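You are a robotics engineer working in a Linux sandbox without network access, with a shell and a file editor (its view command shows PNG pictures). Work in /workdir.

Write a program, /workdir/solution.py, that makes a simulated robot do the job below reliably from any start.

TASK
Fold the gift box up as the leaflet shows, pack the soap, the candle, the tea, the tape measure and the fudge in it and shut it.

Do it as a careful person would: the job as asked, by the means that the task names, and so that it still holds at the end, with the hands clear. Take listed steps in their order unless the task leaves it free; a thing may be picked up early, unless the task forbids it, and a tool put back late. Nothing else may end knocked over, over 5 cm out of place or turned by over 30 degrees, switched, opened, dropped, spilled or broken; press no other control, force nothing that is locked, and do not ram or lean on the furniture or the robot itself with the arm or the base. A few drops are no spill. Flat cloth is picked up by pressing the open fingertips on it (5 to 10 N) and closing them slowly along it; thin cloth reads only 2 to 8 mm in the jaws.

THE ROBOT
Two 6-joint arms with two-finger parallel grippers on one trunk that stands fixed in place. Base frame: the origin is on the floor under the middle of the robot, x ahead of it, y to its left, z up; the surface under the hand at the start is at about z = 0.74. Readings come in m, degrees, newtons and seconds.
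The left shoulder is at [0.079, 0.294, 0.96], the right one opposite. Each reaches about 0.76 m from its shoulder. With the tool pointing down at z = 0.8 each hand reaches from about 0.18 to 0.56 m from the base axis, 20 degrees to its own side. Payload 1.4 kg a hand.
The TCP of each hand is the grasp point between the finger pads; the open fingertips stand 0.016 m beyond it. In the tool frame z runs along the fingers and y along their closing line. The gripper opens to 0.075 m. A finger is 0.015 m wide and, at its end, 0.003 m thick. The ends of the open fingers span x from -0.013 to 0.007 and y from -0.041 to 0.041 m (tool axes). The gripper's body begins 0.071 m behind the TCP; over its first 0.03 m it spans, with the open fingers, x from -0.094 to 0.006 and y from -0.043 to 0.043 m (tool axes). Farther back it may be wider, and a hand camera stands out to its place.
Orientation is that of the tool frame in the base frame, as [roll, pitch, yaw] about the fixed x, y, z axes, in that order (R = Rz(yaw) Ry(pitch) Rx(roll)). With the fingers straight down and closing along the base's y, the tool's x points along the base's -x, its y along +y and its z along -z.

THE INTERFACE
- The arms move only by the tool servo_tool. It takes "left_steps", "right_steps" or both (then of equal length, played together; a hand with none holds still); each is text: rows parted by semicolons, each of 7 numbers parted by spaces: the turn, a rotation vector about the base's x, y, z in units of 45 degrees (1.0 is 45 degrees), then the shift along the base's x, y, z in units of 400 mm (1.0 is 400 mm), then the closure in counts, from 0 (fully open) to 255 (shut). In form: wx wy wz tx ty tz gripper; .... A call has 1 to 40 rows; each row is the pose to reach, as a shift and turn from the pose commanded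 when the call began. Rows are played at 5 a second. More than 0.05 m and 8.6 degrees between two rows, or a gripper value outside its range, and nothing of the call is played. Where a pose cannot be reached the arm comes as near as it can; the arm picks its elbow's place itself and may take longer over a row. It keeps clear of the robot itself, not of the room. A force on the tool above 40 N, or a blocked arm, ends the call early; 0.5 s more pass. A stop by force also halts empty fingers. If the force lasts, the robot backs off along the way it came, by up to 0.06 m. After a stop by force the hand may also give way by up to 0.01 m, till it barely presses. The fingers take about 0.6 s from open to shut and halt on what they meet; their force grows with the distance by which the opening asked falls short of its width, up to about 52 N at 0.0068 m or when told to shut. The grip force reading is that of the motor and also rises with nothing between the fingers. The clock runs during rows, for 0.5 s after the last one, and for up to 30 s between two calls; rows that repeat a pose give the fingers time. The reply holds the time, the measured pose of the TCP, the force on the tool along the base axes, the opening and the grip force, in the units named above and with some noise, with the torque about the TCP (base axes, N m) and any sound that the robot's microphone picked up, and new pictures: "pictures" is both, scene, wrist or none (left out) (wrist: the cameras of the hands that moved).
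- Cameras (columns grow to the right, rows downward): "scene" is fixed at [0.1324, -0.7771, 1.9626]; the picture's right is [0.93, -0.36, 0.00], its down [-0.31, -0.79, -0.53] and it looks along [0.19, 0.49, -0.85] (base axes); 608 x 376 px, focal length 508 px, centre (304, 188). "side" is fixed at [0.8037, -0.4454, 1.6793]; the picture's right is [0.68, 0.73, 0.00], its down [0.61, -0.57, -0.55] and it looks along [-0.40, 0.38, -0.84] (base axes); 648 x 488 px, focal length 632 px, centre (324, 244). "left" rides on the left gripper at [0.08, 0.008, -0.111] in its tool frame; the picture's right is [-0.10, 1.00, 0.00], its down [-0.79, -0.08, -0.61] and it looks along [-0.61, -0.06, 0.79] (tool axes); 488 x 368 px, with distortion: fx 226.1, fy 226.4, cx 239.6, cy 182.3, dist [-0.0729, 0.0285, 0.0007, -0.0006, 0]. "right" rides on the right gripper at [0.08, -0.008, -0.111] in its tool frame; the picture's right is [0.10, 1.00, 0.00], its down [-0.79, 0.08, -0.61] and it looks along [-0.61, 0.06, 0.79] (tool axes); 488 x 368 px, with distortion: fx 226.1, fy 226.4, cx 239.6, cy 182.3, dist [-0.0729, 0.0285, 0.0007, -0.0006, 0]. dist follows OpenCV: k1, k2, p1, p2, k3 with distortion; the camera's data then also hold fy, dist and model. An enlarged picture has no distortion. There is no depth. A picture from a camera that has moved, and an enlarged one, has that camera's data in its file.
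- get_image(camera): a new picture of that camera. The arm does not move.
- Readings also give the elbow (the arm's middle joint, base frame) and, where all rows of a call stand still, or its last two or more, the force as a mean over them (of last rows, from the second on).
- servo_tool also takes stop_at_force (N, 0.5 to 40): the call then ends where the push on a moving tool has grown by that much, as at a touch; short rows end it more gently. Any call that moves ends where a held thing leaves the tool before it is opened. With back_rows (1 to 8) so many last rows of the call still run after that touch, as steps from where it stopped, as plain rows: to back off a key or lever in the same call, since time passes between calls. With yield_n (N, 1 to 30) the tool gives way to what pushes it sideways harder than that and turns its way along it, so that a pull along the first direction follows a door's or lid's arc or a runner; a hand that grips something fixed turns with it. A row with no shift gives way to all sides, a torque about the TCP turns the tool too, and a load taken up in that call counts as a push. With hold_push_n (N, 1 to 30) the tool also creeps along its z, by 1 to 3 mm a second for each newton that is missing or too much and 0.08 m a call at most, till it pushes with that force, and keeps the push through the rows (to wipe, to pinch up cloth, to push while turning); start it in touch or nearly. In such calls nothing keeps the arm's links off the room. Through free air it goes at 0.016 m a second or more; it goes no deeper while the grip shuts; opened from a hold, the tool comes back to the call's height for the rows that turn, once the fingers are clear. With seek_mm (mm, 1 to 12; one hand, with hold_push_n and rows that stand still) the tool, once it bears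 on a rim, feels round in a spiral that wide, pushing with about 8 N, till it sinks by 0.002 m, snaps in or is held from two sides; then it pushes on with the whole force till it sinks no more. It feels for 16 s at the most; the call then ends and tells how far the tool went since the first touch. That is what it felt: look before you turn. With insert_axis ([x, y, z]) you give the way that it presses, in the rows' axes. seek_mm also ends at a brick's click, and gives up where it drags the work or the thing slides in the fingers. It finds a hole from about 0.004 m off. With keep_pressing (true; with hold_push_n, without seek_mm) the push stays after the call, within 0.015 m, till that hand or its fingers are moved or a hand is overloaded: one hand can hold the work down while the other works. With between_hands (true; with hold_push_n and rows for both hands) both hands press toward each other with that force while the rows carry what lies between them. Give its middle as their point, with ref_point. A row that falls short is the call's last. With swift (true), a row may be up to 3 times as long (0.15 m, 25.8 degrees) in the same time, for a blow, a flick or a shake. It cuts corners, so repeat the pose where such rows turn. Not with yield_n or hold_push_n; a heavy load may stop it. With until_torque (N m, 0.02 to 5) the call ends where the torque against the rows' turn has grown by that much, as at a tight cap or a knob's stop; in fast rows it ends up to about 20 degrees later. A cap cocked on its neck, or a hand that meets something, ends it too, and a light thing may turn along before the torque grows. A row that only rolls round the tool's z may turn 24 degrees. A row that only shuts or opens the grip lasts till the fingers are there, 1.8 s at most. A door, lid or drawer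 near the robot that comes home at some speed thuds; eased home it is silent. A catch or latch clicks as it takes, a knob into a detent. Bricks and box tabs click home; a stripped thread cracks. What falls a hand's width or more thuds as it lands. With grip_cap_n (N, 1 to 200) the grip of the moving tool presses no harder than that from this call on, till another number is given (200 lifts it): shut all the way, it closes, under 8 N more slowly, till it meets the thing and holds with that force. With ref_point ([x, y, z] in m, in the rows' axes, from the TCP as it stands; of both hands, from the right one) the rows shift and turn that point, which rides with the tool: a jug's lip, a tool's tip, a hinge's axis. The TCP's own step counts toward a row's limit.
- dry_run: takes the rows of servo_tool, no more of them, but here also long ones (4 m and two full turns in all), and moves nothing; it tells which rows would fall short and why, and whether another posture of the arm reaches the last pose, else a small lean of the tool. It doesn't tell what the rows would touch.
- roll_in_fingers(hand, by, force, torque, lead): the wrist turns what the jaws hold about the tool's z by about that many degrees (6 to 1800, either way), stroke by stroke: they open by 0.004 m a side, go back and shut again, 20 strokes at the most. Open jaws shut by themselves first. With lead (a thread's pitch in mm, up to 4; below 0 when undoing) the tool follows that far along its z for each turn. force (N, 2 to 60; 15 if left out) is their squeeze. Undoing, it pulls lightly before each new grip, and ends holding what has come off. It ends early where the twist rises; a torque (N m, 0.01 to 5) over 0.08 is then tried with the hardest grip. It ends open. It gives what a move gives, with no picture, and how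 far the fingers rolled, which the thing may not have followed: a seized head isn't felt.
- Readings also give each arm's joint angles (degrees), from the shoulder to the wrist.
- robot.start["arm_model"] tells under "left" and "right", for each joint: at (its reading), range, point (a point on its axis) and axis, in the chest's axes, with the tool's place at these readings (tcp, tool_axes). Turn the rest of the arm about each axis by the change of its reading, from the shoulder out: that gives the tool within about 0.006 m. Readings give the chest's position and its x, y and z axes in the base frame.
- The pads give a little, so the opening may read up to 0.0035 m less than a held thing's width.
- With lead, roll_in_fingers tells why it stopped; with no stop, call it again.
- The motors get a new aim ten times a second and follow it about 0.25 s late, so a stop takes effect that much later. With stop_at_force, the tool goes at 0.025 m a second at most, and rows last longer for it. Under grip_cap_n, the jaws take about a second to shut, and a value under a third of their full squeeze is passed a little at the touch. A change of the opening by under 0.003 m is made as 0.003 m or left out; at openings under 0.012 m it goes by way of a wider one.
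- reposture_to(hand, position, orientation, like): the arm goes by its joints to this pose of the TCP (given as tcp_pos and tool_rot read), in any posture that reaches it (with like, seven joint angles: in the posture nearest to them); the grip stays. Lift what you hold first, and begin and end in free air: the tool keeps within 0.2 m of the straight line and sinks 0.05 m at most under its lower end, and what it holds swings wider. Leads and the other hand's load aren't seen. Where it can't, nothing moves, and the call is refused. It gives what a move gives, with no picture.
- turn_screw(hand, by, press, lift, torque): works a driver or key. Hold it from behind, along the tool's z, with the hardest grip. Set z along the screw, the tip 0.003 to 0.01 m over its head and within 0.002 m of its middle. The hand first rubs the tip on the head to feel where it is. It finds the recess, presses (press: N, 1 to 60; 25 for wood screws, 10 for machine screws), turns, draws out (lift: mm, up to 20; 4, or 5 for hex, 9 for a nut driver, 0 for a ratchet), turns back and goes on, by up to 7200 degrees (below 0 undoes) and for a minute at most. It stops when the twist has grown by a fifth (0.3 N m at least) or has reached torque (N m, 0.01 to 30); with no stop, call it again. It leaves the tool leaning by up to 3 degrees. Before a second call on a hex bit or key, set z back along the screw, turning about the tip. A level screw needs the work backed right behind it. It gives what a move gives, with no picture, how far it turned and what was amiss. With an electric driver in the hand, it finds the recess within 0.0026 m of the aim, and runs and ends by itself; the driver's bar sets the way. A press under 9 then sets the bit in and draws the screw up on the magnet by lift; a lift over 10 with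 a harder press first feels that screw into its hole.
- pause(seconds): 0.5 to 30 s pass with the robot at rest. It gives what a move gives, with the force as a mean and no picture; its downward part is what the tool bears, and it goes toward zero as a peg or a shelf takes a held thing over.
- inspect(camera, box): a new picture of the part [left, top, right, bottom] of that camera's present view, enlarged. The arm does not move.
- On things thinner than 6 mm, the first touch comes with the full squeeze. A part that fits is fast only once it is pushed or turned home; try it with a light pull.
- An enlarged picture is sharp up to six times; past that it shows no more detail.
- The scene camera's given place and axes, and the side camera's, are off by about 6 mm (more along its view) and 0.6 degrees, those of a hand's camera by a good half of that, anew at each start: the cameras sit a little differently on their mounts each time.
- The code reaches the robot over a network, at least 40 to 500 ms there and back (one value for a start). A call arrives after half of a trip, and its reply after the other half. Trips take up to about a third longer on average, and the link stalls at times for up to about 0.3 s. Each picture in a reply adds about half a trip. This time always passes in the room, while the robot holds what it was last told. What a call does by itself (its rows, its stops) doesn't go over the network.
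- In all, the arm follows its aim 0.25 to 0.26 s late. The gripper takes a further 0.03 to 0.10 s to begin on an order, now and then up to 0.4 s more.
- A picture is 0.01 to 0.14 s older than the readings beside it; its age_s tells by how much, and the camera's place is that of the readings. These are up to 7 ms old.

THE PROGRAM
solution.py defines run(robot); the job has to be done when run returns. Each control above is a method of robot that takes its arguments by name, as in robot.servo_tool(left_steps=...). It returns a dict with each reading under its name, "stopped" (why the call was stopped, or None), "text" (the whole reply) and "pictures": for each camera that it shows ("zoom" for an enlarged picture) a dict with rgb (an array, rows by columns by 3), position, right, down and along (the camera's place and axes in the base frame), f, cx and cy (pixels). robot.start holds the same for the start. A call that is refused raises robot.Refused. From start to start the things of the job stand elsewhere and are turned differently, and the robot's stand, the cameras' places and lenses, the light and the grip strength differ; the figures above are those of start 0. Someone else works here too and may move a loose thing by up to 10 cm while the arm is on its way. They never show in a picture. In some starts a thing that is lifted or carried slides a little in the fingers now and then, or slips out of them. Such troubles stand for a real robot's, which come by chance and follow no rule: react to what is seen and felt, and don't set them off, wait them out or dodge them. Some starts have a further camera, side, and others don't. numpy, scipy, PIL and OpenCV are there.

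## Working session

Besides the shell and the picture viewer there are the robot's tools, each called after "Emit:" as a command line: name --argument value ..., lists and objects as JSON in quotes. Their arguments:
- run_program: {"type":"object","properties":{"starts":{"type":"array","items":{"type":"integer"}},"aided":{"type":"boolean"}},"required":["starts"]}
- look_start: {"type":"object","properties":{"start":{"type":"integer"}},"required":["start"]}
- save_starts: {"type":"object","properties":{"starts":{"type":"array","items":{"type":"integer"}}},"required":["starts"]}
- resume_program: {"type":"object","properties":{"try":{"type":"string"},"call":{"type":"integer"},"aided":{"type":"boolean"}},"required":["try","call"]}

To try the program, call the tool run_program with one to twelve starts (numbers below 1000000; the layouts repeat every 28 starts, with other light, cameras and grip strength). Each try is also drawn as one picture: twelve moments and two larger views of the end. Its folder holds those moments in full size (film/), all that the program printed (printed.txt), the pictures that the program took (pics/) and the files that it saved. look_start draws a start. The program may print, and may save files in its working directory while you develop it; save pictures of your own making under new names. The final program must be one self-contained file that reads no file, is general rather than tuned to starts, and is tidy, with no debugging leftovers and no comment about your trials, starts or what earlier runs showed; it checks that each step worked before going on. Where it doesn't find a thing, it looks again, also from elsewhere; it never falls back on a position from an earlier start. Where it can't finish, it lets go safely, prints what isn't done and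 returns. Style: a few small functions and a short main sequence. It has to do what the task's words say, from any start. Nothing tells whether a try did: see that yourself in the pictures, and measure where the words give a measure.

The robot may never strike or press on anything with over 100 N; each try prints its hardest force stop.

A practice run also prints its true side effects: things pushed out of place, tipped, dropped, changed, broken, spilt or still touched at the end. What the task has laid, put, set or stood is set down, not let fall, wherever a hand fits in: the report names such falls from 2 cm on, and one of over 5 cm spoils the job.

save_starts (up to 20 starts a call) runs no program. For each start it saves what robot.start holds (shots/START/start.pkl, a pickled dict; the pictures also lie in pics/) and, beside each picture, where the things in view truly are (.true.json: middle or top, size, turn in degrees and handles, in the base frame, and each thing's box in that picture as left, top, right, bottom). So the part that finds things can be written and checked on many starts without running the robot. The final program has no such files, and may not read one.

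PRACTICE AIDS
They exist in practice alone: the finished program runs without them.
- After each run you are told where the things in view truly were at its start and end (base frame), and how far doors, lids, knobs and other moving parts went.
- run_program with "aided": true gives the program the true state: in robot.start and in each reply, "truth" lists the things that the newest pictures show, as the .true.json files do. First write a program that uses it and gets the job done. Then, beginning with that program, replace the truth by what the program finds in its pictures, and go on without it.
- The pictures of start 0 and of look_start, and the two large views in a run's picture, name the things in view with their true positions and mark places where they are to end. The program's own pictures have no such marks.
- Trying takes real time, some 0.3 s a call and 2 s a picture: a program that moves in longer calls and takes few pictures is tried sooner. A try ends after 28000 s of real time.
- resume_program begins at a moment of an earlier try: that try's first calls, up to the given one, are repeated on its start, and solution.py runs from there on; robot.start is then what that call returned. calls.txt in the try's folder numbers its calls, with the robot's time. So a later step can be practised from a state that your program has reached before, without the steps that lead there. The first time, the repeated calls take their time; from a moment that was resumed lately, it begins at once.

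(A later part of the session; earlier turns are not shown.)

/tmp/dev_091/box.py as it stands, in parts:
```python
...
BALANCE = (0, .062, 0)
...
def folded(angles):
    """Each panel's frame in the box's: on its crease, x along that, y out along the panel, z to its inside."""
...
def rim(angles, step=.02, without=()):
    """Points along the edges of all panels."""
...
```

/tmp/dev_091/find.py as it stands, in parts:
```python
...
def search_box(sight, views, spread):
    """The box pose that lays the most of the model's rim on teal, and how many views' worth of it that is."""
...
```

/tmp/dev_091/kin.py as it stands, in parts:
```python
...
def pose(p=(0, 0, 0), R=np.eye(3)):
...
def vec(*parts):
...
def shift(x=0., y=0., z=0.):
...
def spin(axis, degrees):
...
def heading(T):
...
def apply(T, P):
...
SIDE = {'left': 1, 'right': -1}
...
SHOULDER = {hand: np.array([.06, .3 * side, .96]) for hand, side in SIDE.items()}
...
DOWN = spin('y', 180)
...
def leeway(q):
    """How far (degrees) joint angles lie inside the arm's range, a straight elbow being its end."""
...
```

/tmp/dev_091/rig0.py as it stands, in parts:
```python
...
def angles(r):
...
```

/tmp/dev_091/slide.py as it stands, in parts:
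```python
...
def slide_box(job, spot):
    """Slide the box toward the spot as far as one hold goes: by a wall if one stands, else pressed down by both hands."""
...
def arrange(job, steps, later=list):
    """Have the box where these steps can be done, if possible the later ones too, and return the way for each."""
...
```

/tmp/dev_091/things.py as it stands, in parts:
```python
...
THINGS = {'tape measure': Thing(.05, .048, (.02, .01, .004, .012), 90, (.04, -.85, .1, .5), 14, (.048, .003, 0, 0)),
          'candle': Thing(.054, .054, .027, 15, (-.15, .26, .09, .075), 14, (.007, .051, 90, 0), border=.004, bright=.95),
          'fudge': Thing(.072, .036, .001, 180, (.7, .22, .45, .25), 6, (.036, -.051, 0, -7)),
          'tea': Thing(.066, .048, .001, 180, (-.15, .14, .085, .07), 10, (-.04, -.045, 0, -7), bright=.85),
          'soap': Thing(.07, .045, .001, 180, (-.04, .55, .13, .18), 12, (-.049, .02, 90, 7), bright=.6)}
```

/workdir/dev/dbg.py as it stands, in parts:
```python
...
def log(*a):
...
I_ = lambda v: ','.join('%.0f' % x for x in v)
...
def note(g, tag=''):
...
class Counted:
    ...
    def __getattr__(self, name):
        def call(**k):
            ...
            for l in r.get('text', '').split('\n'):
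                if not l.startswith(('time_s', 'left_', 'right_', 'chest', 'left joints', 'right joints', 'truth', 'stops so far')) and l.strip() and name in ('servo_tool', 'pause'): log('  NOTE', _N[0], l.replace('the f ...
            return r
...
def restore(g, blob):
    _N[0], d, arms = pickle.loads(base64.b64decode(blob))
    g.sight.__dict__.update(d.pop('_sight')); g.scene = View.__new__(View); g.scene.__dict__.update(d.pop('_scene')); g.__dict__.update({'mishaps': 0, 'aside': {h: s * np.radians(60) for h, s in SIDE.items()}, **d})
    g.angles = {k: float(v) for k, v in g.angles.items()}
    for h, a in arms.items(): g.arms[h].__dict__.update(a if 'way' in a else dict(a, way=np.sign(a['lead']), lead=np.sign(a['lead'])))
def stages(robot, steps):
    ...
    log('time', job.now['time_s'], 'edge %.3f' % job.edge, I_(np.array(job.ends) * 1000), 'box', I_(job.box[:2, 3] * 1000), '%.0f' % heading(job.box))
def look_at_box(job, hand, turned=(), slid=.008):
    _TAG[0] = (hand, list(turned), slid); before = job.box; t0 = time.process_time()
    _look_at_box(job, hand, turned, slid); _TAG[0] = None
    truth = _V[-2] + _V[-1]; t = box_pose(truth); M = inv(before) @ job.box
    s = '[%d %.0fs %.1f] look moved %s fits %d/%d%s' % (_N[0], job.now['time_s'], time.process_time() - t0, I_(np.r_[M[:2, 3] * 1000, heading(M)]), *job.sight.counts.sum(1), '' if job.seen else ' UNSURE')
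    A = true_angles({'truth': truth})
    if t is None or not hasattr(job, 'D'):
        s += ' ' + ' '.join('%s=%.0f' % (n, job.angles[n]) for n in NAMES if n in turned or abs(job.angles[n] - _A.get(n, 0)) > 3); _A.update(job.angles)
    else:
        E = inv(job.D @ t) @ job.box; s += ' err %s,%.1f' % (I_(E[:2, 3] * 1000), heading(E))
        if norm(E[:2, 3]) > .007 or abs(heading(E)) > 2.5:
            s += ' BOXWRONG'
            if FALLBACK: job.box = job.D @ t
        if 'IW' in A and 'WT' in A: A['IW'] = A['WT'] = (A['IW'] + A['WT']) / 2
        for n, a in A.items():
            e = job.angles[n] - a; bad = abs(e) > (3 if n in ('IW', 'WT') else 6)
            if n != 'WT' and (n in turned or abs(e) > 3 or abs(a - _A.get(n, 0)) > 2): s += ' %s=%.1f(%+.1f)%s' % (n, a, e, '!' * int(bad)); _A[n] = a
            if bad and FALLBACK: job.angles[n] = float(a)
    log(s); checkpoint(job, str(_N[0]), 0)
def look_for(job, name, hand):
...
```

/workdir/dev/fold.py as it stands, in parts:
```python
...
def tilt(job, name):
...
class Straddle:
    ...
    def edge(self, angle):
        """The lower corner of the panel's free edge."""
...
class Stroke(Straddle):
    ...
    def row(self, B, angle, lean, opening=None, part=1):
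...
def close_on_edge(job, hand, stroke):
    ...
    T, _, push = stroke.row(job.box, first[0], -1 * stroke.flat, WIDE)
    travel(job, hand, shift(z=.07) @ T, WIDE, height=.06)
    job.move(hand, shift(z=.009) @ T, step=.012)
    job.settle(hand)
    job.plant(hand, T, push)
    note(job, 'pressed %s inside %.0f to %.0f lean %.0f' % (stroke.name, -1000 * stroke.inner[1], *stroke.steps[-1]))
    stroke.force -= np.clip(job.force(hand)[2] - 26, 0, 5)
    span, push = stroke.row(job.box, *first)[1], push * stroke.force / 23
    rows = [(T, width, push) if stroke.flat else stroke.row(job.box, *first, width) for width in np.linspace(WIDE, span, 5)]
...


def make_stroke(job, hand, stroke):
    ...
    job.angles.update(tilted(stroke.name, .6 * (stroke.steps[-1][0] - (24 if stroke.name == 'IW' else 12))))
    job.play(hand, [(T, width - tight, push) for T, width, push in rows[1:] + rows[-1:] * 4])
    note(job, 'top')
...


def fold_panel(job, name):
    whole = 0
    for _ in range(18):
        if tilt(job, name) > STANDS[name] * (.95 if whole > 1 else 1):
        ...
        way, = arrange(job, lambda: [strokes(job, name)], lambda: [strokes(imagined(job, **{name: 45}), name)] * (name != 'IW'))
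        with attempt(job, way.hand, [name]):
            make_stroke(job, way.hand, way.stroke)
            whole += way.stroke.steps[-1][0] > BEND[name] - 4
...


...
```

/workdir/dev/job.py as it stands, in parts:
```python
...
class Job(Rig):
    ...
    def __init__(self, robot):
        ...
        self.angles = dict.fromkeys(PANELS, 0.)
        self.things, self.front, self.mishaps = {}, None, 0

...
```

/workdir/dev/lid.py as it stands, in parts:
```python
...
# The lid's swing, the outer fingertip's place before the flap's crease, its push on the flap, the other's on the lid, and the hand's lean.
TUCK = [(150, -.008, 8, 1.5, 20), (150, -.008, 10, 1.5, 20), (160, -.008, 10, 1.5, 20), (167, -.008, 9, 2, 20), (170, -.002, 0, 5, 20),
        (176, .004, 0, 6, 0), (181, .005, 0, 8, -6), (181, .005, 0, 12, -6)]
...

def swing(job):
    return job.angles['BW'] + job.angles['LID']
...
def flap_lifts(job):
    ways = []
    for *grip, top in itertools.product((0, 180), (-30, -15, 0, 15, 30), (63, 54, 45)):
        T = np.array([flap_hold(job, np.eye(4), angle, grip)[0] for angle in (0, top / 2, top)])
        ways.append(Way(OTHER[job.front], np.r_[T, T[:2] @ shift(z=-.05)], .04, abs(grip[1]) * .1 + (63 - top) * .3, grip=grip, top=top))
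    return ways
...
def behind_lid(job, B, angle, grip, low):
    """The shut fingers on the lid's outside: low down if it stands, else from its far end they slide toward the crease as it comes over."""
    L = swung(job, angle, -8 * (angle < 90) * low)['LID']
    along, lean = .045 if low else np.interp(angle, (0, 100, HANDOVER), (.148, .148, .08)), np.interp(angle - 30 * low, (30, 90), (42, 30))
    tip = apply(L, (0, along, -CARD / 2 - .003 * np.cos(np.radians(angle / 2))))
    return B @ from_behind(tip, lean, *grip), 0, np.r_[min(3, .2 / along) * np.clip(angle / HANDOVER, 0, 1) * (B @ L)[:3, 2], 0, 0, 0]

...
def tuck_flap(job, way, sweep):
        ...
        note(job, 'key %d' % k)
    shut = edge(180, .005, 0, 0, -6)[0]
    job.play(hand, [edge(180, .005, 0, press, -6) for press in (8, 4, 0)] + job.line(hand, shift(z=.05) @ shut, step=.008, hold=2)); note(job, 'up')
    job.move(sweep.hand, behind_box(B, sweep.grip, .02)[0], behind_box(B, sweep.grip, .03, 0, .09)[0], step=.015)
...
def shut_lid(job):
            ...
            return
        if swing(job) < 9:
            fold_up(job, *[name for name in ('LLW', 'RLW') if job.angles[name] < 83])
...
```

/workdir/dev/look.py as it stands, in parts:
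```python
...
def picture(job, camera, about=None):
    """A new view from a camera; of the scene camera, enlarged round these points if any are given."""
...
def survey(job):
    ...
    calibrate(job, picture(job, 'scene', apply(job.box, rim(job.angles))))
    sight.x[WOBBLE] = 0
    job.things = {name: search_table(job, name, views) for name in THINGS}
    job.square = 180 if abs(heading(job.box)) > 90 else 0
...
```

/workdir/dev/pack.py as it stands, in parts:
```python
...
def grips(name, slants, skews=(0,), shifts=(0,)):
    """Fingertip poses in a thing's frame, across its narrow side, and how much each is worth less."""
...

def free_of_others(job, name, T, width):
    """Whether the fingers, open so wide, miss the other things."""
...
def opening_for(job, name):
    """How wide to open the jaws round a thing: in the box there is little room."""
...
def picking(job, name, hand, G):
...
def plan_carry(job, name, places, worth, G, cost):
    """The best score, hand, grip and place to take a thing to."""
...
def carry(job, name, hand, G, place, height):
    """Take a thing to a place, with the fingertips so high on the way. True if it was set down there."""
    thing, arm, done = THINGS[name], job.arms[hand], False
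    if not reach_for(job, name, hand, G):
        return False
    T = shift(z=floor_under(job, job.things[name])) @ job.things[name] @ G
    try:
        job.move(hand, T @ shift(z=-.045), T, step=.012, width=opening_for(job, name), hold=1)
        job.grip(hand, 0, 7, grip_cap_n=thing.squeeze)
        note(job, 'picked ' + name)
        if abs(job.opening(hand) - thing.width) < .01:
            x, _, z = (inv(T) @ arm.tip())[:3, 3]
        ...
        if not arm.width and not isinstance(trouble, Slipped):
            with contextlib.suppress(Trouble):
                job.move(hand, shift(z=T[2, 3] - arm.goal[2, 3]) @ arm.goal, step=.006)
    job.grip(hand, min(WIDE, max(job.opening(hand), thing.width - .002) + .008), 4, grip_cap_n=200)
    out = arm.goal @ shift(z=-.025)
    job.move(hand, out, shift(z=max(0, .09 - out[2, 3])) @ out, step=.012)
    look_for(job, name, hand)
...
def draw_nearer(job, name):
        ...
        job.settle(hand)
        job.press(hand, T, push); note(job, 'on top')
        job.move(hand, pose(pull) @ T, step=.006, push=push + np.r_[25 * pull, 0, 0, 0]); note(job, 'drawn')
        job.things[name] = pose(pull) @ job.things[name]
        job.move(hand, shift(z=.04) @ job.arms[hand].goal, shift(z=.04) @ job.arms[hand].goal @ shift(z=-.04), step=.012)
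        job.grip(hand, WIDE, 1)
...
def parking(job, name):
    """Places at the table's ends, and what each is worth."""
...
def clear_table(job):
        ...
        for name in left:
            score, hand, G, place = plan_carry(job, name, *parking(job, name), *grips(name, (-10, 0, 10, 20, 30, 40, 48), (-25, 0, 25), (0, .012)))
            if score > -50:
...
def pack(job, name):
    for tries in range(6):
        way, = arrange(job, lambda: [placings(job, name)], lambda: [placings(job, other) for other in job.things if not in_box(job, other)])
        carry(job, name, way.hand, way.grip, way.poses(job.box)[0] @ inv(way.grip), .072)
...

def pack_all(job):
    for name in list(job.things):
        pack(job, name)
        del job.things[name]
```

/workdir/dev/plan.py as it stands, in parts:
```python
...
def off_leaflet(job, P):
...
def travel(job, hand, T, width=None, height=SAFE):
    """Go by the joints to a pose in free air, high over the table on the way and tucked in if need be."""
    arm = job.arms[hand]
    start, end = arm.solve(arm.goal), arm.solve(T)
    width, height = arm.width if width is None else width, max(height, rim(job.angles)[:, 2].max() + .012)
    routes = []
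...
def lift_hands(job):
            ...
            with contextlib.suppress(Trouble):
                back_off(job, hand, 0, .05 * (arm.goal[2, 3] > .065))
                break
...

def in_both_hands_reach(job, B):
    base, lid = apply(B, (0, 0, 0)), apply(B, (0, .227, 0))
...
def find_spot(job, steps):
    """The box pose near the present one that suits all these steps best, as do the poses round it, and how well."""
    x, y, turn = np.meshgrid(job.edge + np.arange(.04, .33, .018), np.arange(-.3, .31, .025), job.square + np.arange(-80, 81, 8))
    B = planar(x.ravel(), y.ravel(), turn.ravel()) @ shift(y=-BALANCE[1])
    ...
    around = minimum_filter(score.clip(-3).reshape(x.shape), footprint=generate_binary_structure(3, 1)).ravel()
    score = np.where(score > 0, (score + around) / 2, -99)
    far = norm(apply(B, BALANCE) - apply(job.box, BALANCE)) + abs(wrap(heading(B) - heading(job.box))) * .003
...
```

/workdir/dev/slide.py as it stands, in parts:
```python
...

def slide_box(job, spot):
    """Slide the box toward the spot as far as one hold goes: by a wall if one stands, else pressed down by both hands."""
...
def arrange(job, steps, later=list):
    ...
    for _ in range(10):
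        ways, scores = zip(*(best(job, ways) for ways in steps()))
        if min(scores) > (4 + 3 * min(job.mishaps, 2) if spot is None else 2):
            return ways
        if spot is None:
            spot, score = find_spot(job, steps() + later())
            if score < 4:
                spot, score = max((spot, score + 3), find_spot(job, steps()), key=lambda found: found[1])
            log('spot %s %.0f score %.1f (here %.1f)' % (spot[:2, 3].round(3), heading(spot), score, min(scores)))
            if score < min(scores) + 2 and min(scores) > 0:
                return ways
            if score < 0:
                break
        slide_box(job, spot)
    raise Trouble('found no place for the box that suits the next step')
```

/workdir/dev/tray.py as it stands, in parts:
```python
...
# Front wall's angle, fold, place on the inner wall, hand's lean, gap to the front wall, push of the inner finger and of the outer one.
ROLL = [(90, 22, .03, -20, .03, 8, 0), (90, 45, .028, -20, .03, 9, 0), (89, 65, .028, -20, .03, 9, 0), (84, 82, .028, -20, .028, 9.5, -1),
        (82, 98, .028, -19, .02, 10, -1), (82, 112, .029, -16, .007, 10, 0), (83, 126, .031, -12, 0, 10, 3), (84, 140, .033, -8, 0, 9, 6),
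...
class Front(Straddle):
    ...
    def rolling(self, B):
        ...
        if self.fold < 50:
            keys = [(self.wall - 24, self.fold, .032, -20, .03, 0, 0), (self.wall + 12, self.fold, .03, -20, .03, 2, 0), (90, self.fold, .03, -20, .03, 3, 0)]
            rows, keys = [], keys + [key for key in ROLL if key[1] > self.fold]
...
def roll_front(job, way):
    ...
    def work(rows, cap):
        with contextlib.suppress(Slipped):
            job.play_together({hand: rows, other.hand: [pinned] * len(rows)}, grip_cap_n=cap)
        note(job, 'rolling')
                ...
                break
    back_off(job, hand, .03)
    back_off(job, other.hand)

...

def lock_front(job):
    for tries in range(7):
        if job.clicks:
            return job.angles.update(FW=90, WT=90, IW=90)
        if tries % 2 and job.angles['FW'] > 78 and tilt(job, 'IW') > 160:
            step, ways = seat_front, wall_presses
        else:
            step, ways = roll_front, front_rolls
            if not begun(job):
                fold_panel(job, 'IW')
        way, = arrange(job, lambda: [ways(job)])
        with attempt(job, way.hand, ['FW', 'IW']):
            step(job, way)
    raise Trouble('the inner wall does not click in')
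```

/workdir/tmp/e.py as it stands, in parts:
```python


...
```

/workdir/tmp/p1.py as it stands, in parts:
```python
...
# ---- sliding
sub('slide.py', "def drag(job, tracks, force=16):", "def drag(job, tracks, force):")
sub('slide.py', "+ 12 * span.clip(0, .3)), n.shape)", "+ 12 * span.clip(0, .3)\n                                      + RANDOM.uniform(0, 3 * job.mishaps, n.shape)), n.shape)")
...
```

View /workdir/runs/092_start61/film/10_237s.png

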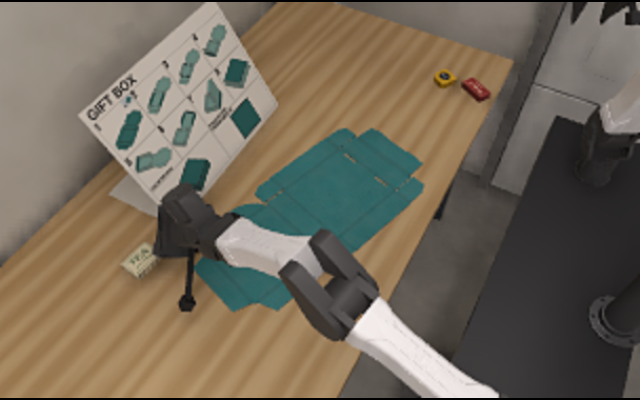

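```bash
cd /workdir && python3 - <<'EOF'
import json,glob,numpy as np,os
rows=[]
for d in sorted(glob.glob('shots/*'),key=lambda s:int(s.split('/')[1])):
    n=int(d.split('/')[1]); T={}
    for f in glob.glob(d+'/**/*.true.json',recursive=True):
        j=json.load(open(f)); j=j if isinstance(j,list) else j.get('things',j)
        for t in j:
            if t['name'] in ('soap','candle','tea','tape measure','fudge'): T[t['name']]=t
    r={k:np.hypot(t['centre'][0]-.079,abs(t['centre'][1])-.294) for k,t in T.items()}
    far={k:(round(v,3), round(T[k]['yaw'])) for k,v in r.items() if v>.6}
    if far: print(n,n%28,len(T),far)
EOF
grep -l "^draw " runs/*/out.txt | while read f; do echo $f; grep -A7 "^draw " $f | grep -v sees | cut -c1-130 | head -14; done 2>/dev/null | head -90
```

```text
2 2 5 {'fudge': (np.float64(0.645), 108)}
4 4 5 {'soap': (np.float64(0.603), -88)}
5 5 5 {'tea': (np.float64(0.694), -95)}
6 6 5 {'tea': (np.float64(0.675), 39)}
10 10 5 {'fudge': (np.float64(0.657), 160)}
22 22 5 {'candle': (np.float64(0.605), -47), 'tea': (np.float64(0.604), 144)}
25 25 5 {'fudge': (np.float64(0.634), 98)}
26 26 5 {'tea': (np.float64(0.605), -47)}
runs/068_start10/out.txt
draw candle score 24.3 -63,49,0
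[107 263s] candle moved 28,-10,1 err 144,99,-7 z 750
draw candle score 13.7 -63,49,0
[109 268s] candle moved -3,2,-3 err 142,96,5 z 750
[113 278s] on top  | l -155,-222,7 d 5,-1,-13 F 1,1,3 w 0.0 f 39
[114 282s] drawn  | l -72,-231,8 d 9,6,-12 F -6,0,1 w 0.0 f 39
[116 285s] candle moved -60,77,7 err -3,-4,-4 z 750
park candle left 1.4 622,560
--
draw candle score 23.9 -63,49,0
[120 298s] candle moved 26,-12,-2 err 145,99,-2 z 750
draw candle score 13.4 -63,49,0
[122 303s] candle moved -3,3,6 err 142,96,5 z 750
[126 313s] on top  | l -156,-224,6 d 4,-2,-14 F 5,2,6 w 0.0 f 34
runs/068_start2/out.txt
draw fudge score 33.4 -80,0,0
[96 189s] fudge moved -3,1,-5 err 2,1,0 z 750
[100 197s] on top  | r -331,299,22 d -5,-4,2 F -0,0,9 w 0.0 f 39
  NOTE 101 stopped in row 5 (right hand): the force on the tool passed its limit at 40 N (the readings are from after the stop); t
TROUBLE stopped in row 5 (right hand): the force on the tool passed its limit at 40 N (the readings are from after the stop); the 
[101 199s]   | r -299,318,2 d 0,0,0 F 3,1,-1 w 0.0 f 0
runs/068_start25/out.txt
draw fudge score 35.3 -80,-5,0
[102 225s] fudge moved -0,-0,-1 err -1,6,-1 z 750
[106 233s] on top  | r -80,419,24 d -6,4,4 F 1,0,7 w 0.0 f 38
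[107 237s] drawn  | r -4,401,25 d -7,2,5 F -4,1,5 w 0.0 f 38
[109 240s] fudge moved -19,-17,4 err -0,4,-1 z 750
park fudge right 4.8 505,-560
runs/068_start4/out.txt
draw soap score 36.7 -79,-9,0
[102 237s] soap moved -4,-2,0 err -4,-3,-0 z 750
[106 246s] on top  | l -347,-142,25 d -5,1,5 F 1,-1,5 w 0.0 f 43
[107 250s] drawn  | l -271,-176,26 d -3,-1,6 F -4,1,4 w 0.0 f 43
[109 253s] soap moved 0,-14,-12 err -3,-3,-1 z 750
park soap left 1.6 530,560
runs/068_start5/out.txt
draw tea score 20.6 -75,27,0
[106 220s] tea moved -1,5,1 err 3,-3,-0 z 750
[110 228s] on top  | l 137,397,24 d 5,-1,4 F -4,-1,5 w 0.0 f 45
[111 232s] drawn  | l 41,395,5 d -10,-7,-15 F 4,0,1 w 0.0 f 45
[113 235s] tea moved -20,-17,1
draw tea score 29.5 -75,27,0
[115 244s] tea moved 0,-3,-1
[118 251s] on top  | l 70,391,22 d 3,3,2 F 1,-1,8 w 0.0 f 37
[119 254s] drawn  | l -24,387,5 d -11,-4,-15 F 4,1,1 w 0.0 f 37
  found tea 701,273 72 fit 0.37
TROUBLE the tea is nowhere to be seen
runs/068_start7/out.txt
draw candle score 26.7 -58,-55,0
[155 289s] candle moved -61,-113,-1 err -431,-226,-2 z 750
park candle left 3.0 471,560
[157 294s] candle moved -93,113,-7 err -412,-371,6 z 750
park candle left 2.0 471,560
runs/069_start2/out.txt
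draw fudge score 12.3 -80,2,0 0.009999999999999998 38 -100
[94 191s] fudge moved -1,-1,-2 err 3,1,0 z 750
[98 198s] on top  | r -358,306,23 d -4,-2,3 F 0,0,7 w 0.0 f 39
[99 202s] drawn  | r -280,336,24 d 1,-4,4 F -3,-2,3 w 0.0 f 39
[103 205s] fudge moved -4,-1,1 err 2,0,0 z 750
park fudge right 0.3 494,-560
runs/069_start4/out.txt
draw soap score 11.0 -79,-11,0 0.014499999999999999 30 -100
[97 226s] soap moved 2,1,-1 err -3,-1,-0 z 750
[101 236s] on top  | l -378,-149,25 d -5,2,5 F 3,-1,8 w 0.0 f 40
[102 239s] drawn  | l -305,-181,26 d -6,0,6 F -3,1,4 w 0.0 f 41
[106 243s] soap moved 3,-3,-0 err -3,-2,-0 z 750
park soap left -4.8 395,470
runs/069_start5/out.txt
draw tea score 6.4 -76,25,0 0.016 54 -100
[94 212s] tea moved -1,0,1 err 1,1,-1 z 750
[98 220s] on top  | l 158,420,24 d 4,3,4 F -6,-1,5 w 0.0 f 44
[99 224s] drawn  | l 65,418,7 d -9,-2,-13 F 4,0,1 w 0.0 f 44
[103 228s] tea moved 18,69,-0 err 3,1,-1 z 750
draw tea score 6.2 -76,25,0 0.016 50 -100
[106 231s] tea moved -0,-0,-0 err 3,1,-1 z 750
[110 240s] on top  | l 150,419,24 d 5,3,4 F -2,-0,6 w 0.0 f 39
[111 243s] drawn  | l 59,416,6 d -6,-2,-14 F 4,1,2 w 0.0 f 39
[115 247s] tea moved 32,62,-1 err 19,18,-2 z 764
draw tea score 9.7 -75,27,0 0.016 46 -100
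  found tea 749,260 -0 fit 0.52
[130 272s] tea moved -16,-0,-83 err 3,18,-85 z 764
park tea left -6.1 405,470
runs/074_start12/out.txt
draw tea score 5.2 -79,-11,0 0.016 30 -90
[84 174s] tea moved -1,0,-1 err -3,1,-0 z 750
[88 182s] on top  | l -247,-216,22 d -5,0,2 F 2,-1,6 w 0.0 f 40
[89 186s] drawn  | l -163,-203,24 d 1,-2,4 F -4,-2,3 w 0.0 f 40
[93 190s] tea moved -5,9,0 err -3,-2,1 z 750
park tea left 4.9 283,470
```

```bash
cd /workdir && for f in $(grep -l "^draw " runs/0[789]*/out.txt); do echo $f; grep -A8 "^draw " $f | grep -v sees | cut -c1-130 | head -18; done 2>/dev/null | tail -62; cat tmp/vl.py | head -20; cat > tmp/t2.py <<'EOF'
__name__='x'
exec(open('/workdir/tmp/t1.py').read())
g=job_at('092_start61',114)
h='left'; arm=g.arms[h]
for slant in (30,40,44,48,52,56):
    for roll in (0,10,20,30,45):
        rs=np.arange(.55,.76,.002)
        T=pose(vec(SHOULDER[h][0]+rs,.27,.012))@spin('y',-slant)@spin('z',roll)@DOWN
        gg=copy.copy(g); gg.things={}
        e=ease(gg,h,T,.06)
        print(slant,roll,(rs[e>1].max().round(3) if (e>1).any() else None),end=' | ')
    print()
EOF
python3 tmp/t2.py
```

```text
[102 257s] drawn  | l -313,-173,34 d -4,1,6 F -4,2,3 w 30.1 f 0
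[106 261s] soap moved 2,-0,0 err -3,-2,-0 z 750
park soap left -2.2 500,560
runs/088_start12/out.txt
draw tea score 34.5 -79,-11,0 -19,14,20 44 35
[104 204s] tea moved -2,1,-0 err -4,1,0 z 750
[108 213s] on top  | l -238,-243,17 d -7,1,2 F -0,0,5 w 30.6 f 1
[109 216s] drawn  | l -154,-227,18 d -2,2,4 F -3,-1,4 w 30.6 f 0
[113 220s] tea moved -2,19,5 err -3,1,0 z 750
park tea left 3.6 268,470
runs/088_start33/out.txt
draw tea score 5.2 -76,25,0 19,-10,20 50 -45
[94 204s] tea moved -1,-2,1 err 1,0,0 z 750
[98 212s] on top  | l 130,389,17 d 4,3,5 F -2,-0,4 w 30.1 f 0
[99 215s] drawn  | l 50,384,16 d 4,-4,4 F 5,-1,1 w 29.8 f 0
[103 219s] tea moved 19,77,-0 err 1,1,-0 z 750
draw tea score 4.3 -76,25,0 19,-7,20 50 -45
[106 222s] tea moved -0,0,-0 err 1,1,-1 z 750
[110 230s] on top  | l 133,389,17 d 3,2,5 F -1,-0,4 w 30.1 f 1
[111 234s] drawn  | l 55,381,16 d 5,-7,4 F 5,-0,2 w 29.8 f 0
[115 237s] tea moved 18,76,0 err 1,1,-0 z 750
draw tea score 10.3 -76,25,0 19,-7,20 53 -45
[118 240s] tea moved -0,0,0 err 1,1,-0 z 750
[122 249s] on top  | l 133,391,16 d 5,5,5 F -1,-1,4 w 29.8 f 1
[123 252s] drawn  | l 54,384,16 d 6,-4,5 F 6,-1,2 w 29.4 f 0
[127 256s] tea moved 17,66,-2 err 0,1,-1 z 750
draw tea score 5.7 -76,25,0 19,14,20 53 -45
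[130 259s] tea moved -0,1,-0 err 0,1,-1 z 750
[134 267s] on top  | l 143,392,16 d 7,3,5 F -2,-1,4 w 30.1 f 1
runs/088_start4/out.txt
draw soap score 18.7 -79,-11,0 -20,13,20 44 35
[104 273s] soap moved -2,-1,0 err -3,-2,-0 z 750
[108 282s] on top  | l -384,-178,20 d -5,4,6 F 0,-0,6 w 30.4 f 1
[109 286s] drawn  | l -307,-207,21 d -2,5,7 F -4,1,2 w 30.5 f 1
[113 289s] soap moved 2,7,0 err -2,-2,1 z 750
park soap left -2.9 515,560
runs/092_start58/out.txt
draw fudge score 16.2 -80,3,0 21,3,20 44 35
[109 221s] fudge moved 3,-0,-2 err 4,1,-1 z 750
[113 230s] on top  | r -323,291,19 d -3,-1,4 F 1,-1,5 w 24.3 f 1
[114 233s] drawn  | r -248,327,21 d -2,4,5 F -4,-2,4 w 24.3 f 1
[118 237s] fudge moved -5,1,2 err 3,1,1 z 750
park fudge right 0.3 494,-560
runs/092_start61/out.txt
draw tea score 7.3 -76,25,0 24,10,20 53 35
[94 191s] tea moved 2,11,2 err -0,-10,1 z 750
[98 199s] on top  | l 112,448,18 d 6,1,4 F -2,-2,4 w 24.5 f 1
[99 202s] drawn  | l 27,449,13 d 1,0,-1 F 4,1,2 w 24.2 f 0
[103 206s] tea moved -22,-87,-2 err 1,1,-1 z 750
draw tea score 4.2 -76,25,0 24,10,20 50 45
[106 208s] tea moved -1,8,-0 err 3,-7,-1 z 750
  NOTE 110 stopped in row 11 (left hand): the arm was blocked (hand on something outside); the commanded pose is now the measured 
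AGAIN stopped in row 11 (left hand): the arm was blocked (hand on something outside); the commanded pose is now the measured one
[114 225s 0.7] look moved -1,0,0 fits 317/0 err -1,0,0.0
draw tea score 7.8 -76,25,0 -24,-3,20 53 -45
[117 232s] tea moved 1,-16,-1 err 1,1,-0 z 750
draw tea score 4.1 -76,25,0 -24,7,20 53 -45
[120 234s] tea moved 0,0,-0 err 1,1,-0 z 750
  NOTE 124 stopped in row 11 (left hand): the arm was blocked (hand on something outside); the commanded pose is now the measured 
AGAIN stopped in row 11 (left hand): the arm was blocked (hand on something outside); the commanded pose is now the measured one
[128 251s 0.7] look moved -0,0,0 fits 319/0 err -1,0,0.0
draw tea score 4.4 -76,25,0 -24,7,20 53 -45
import sys, pickle, time, glob
_src = ''.join(open('/workdir/' + p).read() for p in open('/workdir/parts.txt').read().split() if p != 'tmp/e.py').replace("open('out.txt', 'w')", "sys.stdout")
exec(compile(_src, 'solution', 'exec'))
def load(run):
    out=[]
    with open(glob.glob('/workdir/runs/%s*/views.pkl'%run)[0],'rb') as f:
        while True:
            try: d=pickle.load(f)
            except EOFError: return out
            out.append(d)
def mkview(d): return View(d['camera'],dict(d['shot'],rgb=cv2.imdecode(d['png'],1)),d['gains'],d['q'])
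def mksight(d):
    S=Sight.__new__(Sight); S.x,S.P,S.mounts=d['x'].copy(),d['P'].copy(),d['mounts']; return S
def draw(sight, view, x=None, k=2, size=(780,588)):
    x=view.x if x is None else x
    im=cv2.resize(np.clip(255*(view.rgb*(1.2,1,.73)/220).clip(0,1)**.8,0,255).astype(np.uint8),None,fx=k,fy=k,interpolation=cv2.INTER_CUBIC)
    m,_=sight.in_view(view,x); uv=sight.edges(view,x,m)[0]
    fits,bad=getattr(view,'fits',()),getattr(view,'belied',())
    for i,p in zip(m,uv): cv2.circle(im,tuple(int(round(v)) for v in ((p+.5)*k-.5)*8),12,(0,255,0) if i in fits else (255,0,0) if i in bad else (255,255,0),-1,cv2.LINE_AA,3)
    return cv2.resize(im,size,interpolation=cv2.INTER_AREA)
30 0 0.616 | 30 10 0.618 | 30 20 0.62 | 30 30 0.624 | 30 45 0.63 | 
40 0 0.658 | 40 10 0.66 | 40 20 0.662 | 40 30 0.664 | 40 45 0.67 | 
44 0 0.674 | 44 10 0.676 | 44 20 0.676 | 44 30 0.68 | 44 45 0.684 | 
48 0 0.69 | 48 10 0.69 | 48 20 0.692 | 48 30 0.694 | 48 45 None | 
52 0 None | 52 10 None | 52 20 None | 52 30 None | 52 45 None | 
56 0 None | 56 10 None | 56 20 None | 56 30 None | 56 45 None | 
```

```bash
cd /workdir && python3 - <<'EOF'
import sys; sys.path.insert(0,'tmp')
from ed import sub, cut
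# anchor in travel
sub('plan.py', """    arm = job.arms[hand]
    start, end = arm.solve(arm.goal), arm.solve(T)""", """    arm = job.arms[hand]
    job.anchor(hand)
    start, end = arm.solve(arm.goal), arm.solve(T)""")
sub('plan.py', """                back_off(job, hand, 0, .05 * (arm.goal[2, 3] > .065))""", """                back_off(job, hand, WIDE * (not job.packing), .05 * (arm.goal[2, 3] > .065))""")
sub('job.py', "self.things, self.front, self.mishaps = {}, None, 0", "self.things, self.front, self.mishaps, self.packing = {}, None, 0, False")
sub('pack.py', "def pack_all(job):\n", "def pack_all(job):\n    job.packing = True\n")
sub('dbg.py', "{'mishaps': 0, ", "{'mishaps': 0, 'stops': 0, 'packing': len(d['things']) < 5, ")
sub('dbg.py', "g.arms[h].__dict__.update(a if", "g.arms[h].adrift = False; g.arms[h].__dict__.update(a if")
sub('dbg.py', "name in ('servo_tool', 'pause')", "name in ('servo_tool', 'pause', 'reposture_to')")
# edge margin
sub('plan.py', "def in_both_hands_reach(", '''def secure(job, B):
    """How safely the box rests on the table, as a score."""
    return (apply(B, BALANCE)[..., 0] - job.edge - .04) / .005


def in_both_hands_reach(''')
sub('plan.py', "job.edge + np.arange(.04, .33, .018)", "job.edge + np.arange(.048, .33, .018)")
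sub('plan.py', "score = np.where(score > 0, (score + around) / 2, -99)", "score = np.where(score > 0, np.minimum((score + around) / 2, secure(job, B)), -99)")
cut('slide.py', "        ways, scores = zip(", "        slide_box(job, spot)", """        ways, scores = zip(*(best(job, ways) for ways in steps()))
        here = min(*scores, secure(job, job.box))
        if here > (4 + 3 * min(job.mishaps, 2) if spot is None else 2):
            return ways
        if spot is None:
            spot, score = find_spot(job, steps() + later())
            if score < 4:
                spot, score = max((spot, score + 3), find_spot(job, steps()), key=lambda found: found[1])
            log('spot %s %.0f score %.1f (here %.1f)' % (spot[:2, 3].round(3), heading(spot), score, here))
            if score < here + 2 and here > 0:
                return ways
            if score < 0:
                break
""")
# look again
cut('look.py', "def look_at_box(", "    sight.x[WOBBLE] = 0\n    _, place", '''def look_at_box(job, hand, turned=(), slid=.008):
    """See where the box is and how it is folded, after a move that was to turn these panels and may have slid it so far.
    If it does not look as it should, the arms go out of the way; if that does not help, it is sought farther round."""
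    sight, found, close = job.sight, [], picture(job, hand)
    for far in (slid, slid, .07):
        about = apply(job.box, rim(job.angles)) + np.multiply([[(-1, -1, 0)], [(-1, 1, 0)], [(1, -1, 0)], [(1, 1, 0)]], far)
        views = [picture(job, 'scene', about.reshape(-1, 3)), close if far == slid else picture(job, hand)]
        sight.expect(job.box, job.angles, min(far, .02))
        if far > .01:
            sight.x[BOX] = search_box(sight, views[:1], (2 * far, 2 * far, 10 + 400 * far))[0]
        fits, belied = sight.follow(views, turned)
        found.append((fits - 3 * belied, sight.x[BOX].tolist(), sight.x[ANGLES].tolist()))
        job.seen = belied < .2 * fits and fits > 60
        if job.seen and (len(found) > 1 or abs(sight.x - sight.expected)[ANGLES].max() < 10):
            break
        log('  unsure', fits, belied, I_((sight.x - sight.expected)[ANGLES]))
        for own in SIDE:
            rest(job, own)
''')
# strokes
sub('fold.py', """    travel(job, hand, shift(z=.07) @ T, WIDE, height=.06)
""", """    travel(job, hand, shift(z=.07) @ T, WIDE, height=.06)
    job.settle(hand, .004)
""")
sub('fold.py', """    stroke.force -= np.clip(job.force(hand)[2] - 26, 0, 5)
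    span, push = stroke.row(job.box, *first)[1], push * stroke.force / 23""", """    eased = 1 - np.clip(job.force(hand)[2] - stroke.force - 3, 0, 5) / stroke.force
    stroke.force *= eased
    span, push = stroke.row(job.box, *first)[1], push * eased""")
sub('fold.py', """    job.play(hand, [(T, width - tight, push) for T, width, push in rows[1:] + rows[-1:] * 4])""", """    with contextlib.suppress(Slipped):
        job.play(hand, [(T, width - tight, push) for T, width, push in rows[1:] + rows[-1:] * 4])""")
sub('fold.py', "    whole = 0\n", "    whole, stops = 0, job.stops\n")
sub('fold.py', """        with attempt(job, way.hand, [name]):
            make_stroke""", """        way.stroke.force -= 2 * min(2, job.stops - stops)
        with attempt(job, way.hand, [name]):
            make_stroke""")
# roll
sub('tray.py', "ROLL = [(90, 22, .03, -20, .03, 8, 0), (90, 45, .028,", "ROLL = [(90, 22, .024, -20, .03, 8, 0), (90, 45, .025,")
sub('tray.py', "(self.wall - 24, self.fold, .032, -20, .03, 0, 0), (self.wall + 12, self.fold, .03, -20, .03, 2, 0), (90, self.fold, .03, -20, .03, 3, 0)", "(self.wall - 24, self.fold, .023, -20, .03, 0, 0), (self.wall + 12, self.fold, .021, -20, .03, 2, 0), (90, self.fold, .021, -20, .03, 3, 0)")
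sub('tray.py', "    back_off(job, hand, .03)\n    back_off(job, other.hand)", "    back_off(job, hand, .03 if job.clicks else WIDE)\n    back_off(job, other.hand)")
sub('tray.py', "    for tries in range(7):\n        if job.clicks:", "    for tries in range(5):\n        if job.clicks:")
# lid
cut('lid.py', "TUCK = [", "def swing(job)", '''TUCK = [(150, -.008, 8, 1.5, 20), (150, -.008, 10, 1.5, 20), (160, -.008, 10, 1.5, 20), (164, -.008, 9, 1.5, 20), (170, -.011, 7, 3, 8),
        (173, .002, 0, 4, 3), (178, .003, 0, 6, -5), (181, .003, 0, 9, -8), (181, .003, 0, 12, -8)]


def swung(job, angle, low=False):
    """The panels' frames with the lid swung up so far from the table, 180 being shut. Under a push low down, the back wall bends first."""
    back = min(88, angle - 48) if low else np.interp(angle, (0, 40, 95, 130, 150, 180), (0, 30, 66, 80, 86, 88))
    return folded({**job.angles, 'BW': back, 'LID': angle - back})


''')
sub('lid.py', "swung(job, angle, -8 * (angle < 90) * low)['LID']", "swung(job, angle, low)['LID']")
sub('lid.py', "along, lean = .045 if low", "along, lean = .018 if low")
sub('lid.py', "np.r_[min(3, .2 / along) * np.clip", "np.r_[(6 if low else .2 / along) * np.clip")
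sub('lid.py', "itertools.product((0, 180), (-30, -15, 0, 15, 30), (63, 54, 45)):", "itertools.product((0, 180), (-30, -15, 0, 15, 30), (63, 54, 45)):")
sub('lid.py', "abs(grip[1]) * .1 + (63 - top) * .3,", "abs(grip[1]) * .1 + (63 - top) ** 2 / 36,")
sub('lid.py', """    shut = edge(180, .005, 0, 0, -6)[0]
    job.play(hand, [edge(180, .005, 0, press, -6) for press in (8, 4, 0)] + job.line(hand, shift(z=.05) @ shut, step=.008, hold=2)); note(job, 'up')""",
"""    easing = [edge(180, .003, 0, press, -8) for press in (8, 4, 0)]
    job.play(hand, easing + job.line(hand, shift(z=.05) @ easing[-1][0], step=.008, hold=2)); note(job, 'up')""")
sub('lid.py', "    for tries in range(7):\n        if swing(job) > 170:", "    for tries in range(6):\n        if swing(job) > 170:")
sub('lid.py', "if swing(job) < 9:", "if swing(job) < 9 - min(tries, 2):")
# far things
sub('pack.py', "def free_of_others(", '''def all_grips(name):
    """The grips for a thing that may lie awkwardly. One that is short enough can also be taken by its ends."""
    kinds = [grips(name, (-10, 0, 10, 20, 30, 40, 48), (-25, 0, 25), (0, .012))]
    if .06 < THINGS[name].length < WIDE - .008:
        G, cost = grips(name, (30, 40, 48), (0,), (.008, .013, .018))
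        kinds.append((spin('z', 90) @ G, cost + 8))
    return map(np.concatenate, zip(*kinds))


def free_of_others(''')
sub('pack.py', "*grips(name, (-10, 0, 10, 20, 30, 40, 48), (-25, 0, 25), (0, .012)))", "*all_grips(name))")
sub('pack.py', """    thing, arm, done = THINGS[name], job.arms[hand], False
""", """    thing, arm, done = THINGS[name], job.arms[hand], False
    across = thing.length if abs(G[0, 1]) > .7 else thing.width
""")
sub('pack.py', """        job.move(hand, T @ shift(z=-.045), T, step=.012, width=opening_for(job, name), hold=1)
""", """        if across > .06:
            job.move(hand, shift(z=.025) @ T, step=.012)
            job.settle(hand); note(job, 'over')
        job.move(hand, *[T @ shift(z=-.045)] * (across < .06), T, step=.012, width=opening_for(job, name), hold=1)
""")
sub('pack.py', "abs(job.opening(hand) - thing.width) < .01", "abs(job.opening(hand) - across) < .01")
sub('pack.py', "max(job.opening(hand), thing.width - .002)", "max(job.opening(hand), across - .002)")
EOF
grep -n "settle\|adrift\|stops" dev/*.py | cut -c1-140; sed -n '/^def draw_nearer/,/^def parking/p' dev/pack.py | head -3; cat mk.py; sed -n '/def scan/,/^$/p' dev/sight.py
```

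```text
dev/dbg.py:65:                if not l.startswith(('time_s', 'left_', 'right_', 'chest', 'left joints', 'right joints', 'truth', 'stops so f
dev/dbg.py:75:    g.sight.__dict__.update(d.pop('_sight')); g.scene = View.__new__(View); g.scene.__dict__.update(d.pop('_scene')); g.__dict
dev/dbg.py:77:    for h, a in arms.items(): g.arms[h].adrift = False; g.arms[h].__dict__.update(a if 'way' in a else dict(a, way=np.sign(a['
dev/fold.py:95:    """Come down astride the crease and close on the panel's edge. A low panel stops the jaws, which tells where the inner fi
dev/fold.py:99:    job.settle(hand, .004)
dev/fold.py:101:    job.settle(hand)
dev/fold.py:132:    whole, stops = 0, job.stops
dev/fold.py:137:        way.stroke.force -= 2 * min(2, job.stops - stops)
dev/pack.py:75:            job.settle(hand); note(job, 'over')
dev/pack.py:85:            job.settle(hand); note(job, 'above')
dev/pack.py:143:        job.settle(hand)
dev/plan.py:94:        stops = [start] + via + [end]
dev/plan.py:95:        Q = np.vstack([start] + [np.linspace(a, b, 2 + int(abs(b - a).max() / .1))[1:] for a, b in zip(stops, stops[1:])])
dev/rig.py:42:        self.hand, self.width, self.adrift = hand, WIDE, False
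dev/rig.py:94:        self.robot, self.now, self.clicks, self.stops = robot, robot.start, 0, 0
dev/rig.py:149:        self.stops += 'passed its limit' in self.now['text']
dev/rig.py:153:                arm.adrift = True
dev/rig.py:156:        """In free air, give an arm that is adrift a known pose to count from."""
dev/rig.py:158:        if arm.adrift:
dev/rig.py:162:                arm.adrift = False
dev/rig.py:165:    def line(self, hand, *stops, step=.03, width=None, push=FREE, hold=0):
dev/rig.py:168:        for A, B in zip((arm.goal,) + stops, stops):
dev/rig.py:173:    def move(self, hand, *stops, **how):
dev/rig.py:174:        self.play(hand, self.line(hand, *stops, **how))
dev/rig.py:176:    def settle(self, hand, within=.0012):
dev/tray.py:200:    job.settle(way.hand)
def draw_nearer(job, name):
    """Pull a thing that no grip reaches toward the robot."""
    centre = job.things[name][:3, 3]
"""mk.py [RUN:CALL_OR_STAGE[:STAGE_DONE] ...]"""
import sys, glob, base64, pickle, re
parts = open('/workdir/parts.txt').read().split()
src = ''.join(open('/workdir/' + p).read() for p in parts)
res = {}
for a in sys.argv[1:]:
    a = a.split(':')
    f = glob.glob('/workdir/runs/%s*/cp_%s.pkl' % (a[0], a[1]))[0]
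    b = open(f, 'rb').read(); n = pickle.loads(b)[0]
    t = [float(l.split()[1]) for l in open(f.rsplit('/', 1)[0] + '/calls.txt') if l.split()[0] == str(n)][0]
    res[t] = (a[-1], base64.b64encode(b).decode())
    print('resume', f.split('/')[3], 'call', n, 't', t)
open('/workdir/solution.py', 'w').write(src + '\nRESUME = %r\n' % (res,))
    def scan(self, views, name, before):
        """Set a crease to the angle that the pictures belie least, between the one it had before and the one expected."""
        k = ANGLES.start + NAMES.index(name)
        expected, step = self.expected[k], 1 if name in ('IW', 'BW', 'LID') else 2
        angles = expected + np.arange(min(before - expected, 0) // step * step - 12 * step, max(before - expected, 0) + 12.1 * step, step)
        angles = angles[angles > (-35 if name[-1] == 'E' else -2 * step)]
        cost = PRIOR * np.log1p(((angles - expected) / (2.5 * step)) ** 2)
        for view in views:
            X = np.tile(view.x, (len(angles), 1))
            X[:, ANGLES], X[:, k] = self.x[ANGLES], angles
            cost += self.mismatch(view, X, family(name))
        self.x[k] = angles[cost.argmin()]
```

```bash
cd /workdir && python3 - <<'EOF'
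import sys; sys.path.insert(0,'tmp')
from ed import sub, cut
sub('pack.py', """        job.press(hand, T, push); note(job, 'on top')
        job.move(hand, pose(pull) @ T, step=.006, push=push + np.r_[25 * pull, 0, 0, 0]); note(job, 'drawn')
        job.things[name] = pose(pull) @ job.things[name]
""", """        with contextlib.suppress(Trouble):
            job.press(hand, T, push); note(job, 'on top')
            job.move(hand, pose(pull) @ T, step=.006, push=push + np.r_[25 * pull, 0, 0, 0]); note(job, 'drawn')
            job.things[name] = pose(pull) @ job.things[name]
""")
cut('tray.py', "def lock_front(job):", None, '''def lock_front(job):
    for tries in range(5):
        if job.clicks:
            break
        if tries % 2 and job.angles['FW'] > 78 and tilt(job, 'IW') > 160:
            step, ways = seat_front, wall_presses
        else:
            step, ways = roll_front, front_rolls
            if not begun(job):
                fold_panel(job, 'IW')
        way, = arrange(job, lambda: [ways(job)])
        with attempt(job, way.hand, ['FW', 'IW']):
            step(job, way)
    if not job.clicks:
        raise Trouble('the inner wall does not click in')
    job.angles.update(FW=90, WT=90, IW=90)
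''')
EOF
cat > tmp/t2.py <<'EOF'
__name__='x'
exec(open('/workdir/tmp/t1.py').read())
g=job_at('092_start61',114); g.things['tea'][0,3]=.774
for dx in (0,.01,.02):
    g.things['tea'][0,3]=.774+dx
    s,h,G,P=plan_carry(g,'tea',*parking(g,'tea'),*all_grips('tea')); print(s,h,G,P and 0 if P is None else P[:2,3], P is None or heading(P))
EOF
python3 tmp/t2.py; printf '\n\ndef run(robot):\n    stages(robot, ALL[:2])\n' > tmp/e.py; python3 mk.py; python3 tmp/smoke.py 3 2>&1 | tail -5
```

```text
-99 None None None True
-99 None None None True
-99 None None None True
```

```bash
cd /workdir && cat > tmp/t2.py <<'EOF'
__name__='x'
exec(open('/workdir/tmp/t1.py').read())
g=job_at('092_start61',114); g.things['tea'][0,3]=.774
G,cost=all_grips('tea'); G=G[-18:]
T=g.things['tea']@G
print(T[:,:3,3].round(3)[[2,5,8,11,14,17]])
print([np.round(ease(g,'left',P,WIDE),1) for P in (T, T @ shift(z=-.08), shift(z=.06) @ T)])
q=g.arms['left'].solve(T); print(leeway(q))
P,r=arm_points(g.arms['left'],q,WIDE); print((P[...,2]-r)[...,2:].min(-1), off_things(g,P[...,2:-6,:]).min(-1), (off_leaflet(g,P)-.015-r).min(-1))
print(picking(g,'tea','left',G))
EOF
python3 tmp/t2.py
```

```text
[[0.792 0.256 0.011]
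 [0.756 0.26  0.011]
 [0.792 0.256 0.012]
 [0.756 0.26  0.012]
 [0.792 0.256 0.013]
 [0.756 0.26  0.013]]
[array([-59.2, -59.2, -59.3,  -3.7,  -3.7,  -3.7, -59.5, -59.5, -59.5,  -3.7,  -3.7,  -3.7, -59.8, -59.8, -59.8,  -3.7,  -3.7,  -3.7]), array([-59.3, -59.3, -59.3,  -3.7,  -3.7,  -3.7, -59.6, -59.6, -59.6,  -0.6,   4.8,   7.9, -59.9, -59.9, -59.9,  19.5,  20.9,  22.2]), array([-59.2, -59.2, -59.2,  -3.7,  -3.7,  -3.7, -59.5, -59.5, -59.5,  -3.7,  -3.7,  -3.7, -59.8, -59.8, -59.8,  -3.7,  -3.7,  -3.7])]
[-59.2353 -59.2488 -59.2622  -3.7079  -3.7079  -3.7079 -59.5254 -59.5364 -59.5473  -3.7079  -3.7079  -3.7079 -59.7793 -59.7883 -59.7973  -3.7079  -3.7079  -3.7079]
[0.014  0.0139 0.0138 0.0212 0.0215 0.0217 0.0179 0.0179 0.0178 0.0229 0.023  0.0232 0.0107 0.0107 0.0107 0.0096 0.0095 0.0095] [0.2061 0.2063 0.2064 0.0796 0.0797 0.0798 0.115  0.115  0.115  0.0462 0.0464 0.0465 0.1437 0.1437 0.1437 0.026  0.0262 0.0264] [0.1058 0.1058 0.1057 0.08   0.0801 0.0802 0.1277 0.1277 0.1276 0.0472 0.0472 0.0472 0.147  0.147  0.1471 0.0292 0.0294 0.0297]
[-59.3242 -59.3366 -59.3487  -3.7079  -3.7079  -3.7079 -59.6218 -59.6316 -59.6413  -3.7079  -3.7079  -3.7079 -59.8726 -59.8805 -59.8884  -3.7079  -3.7079  -3.7079]
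```

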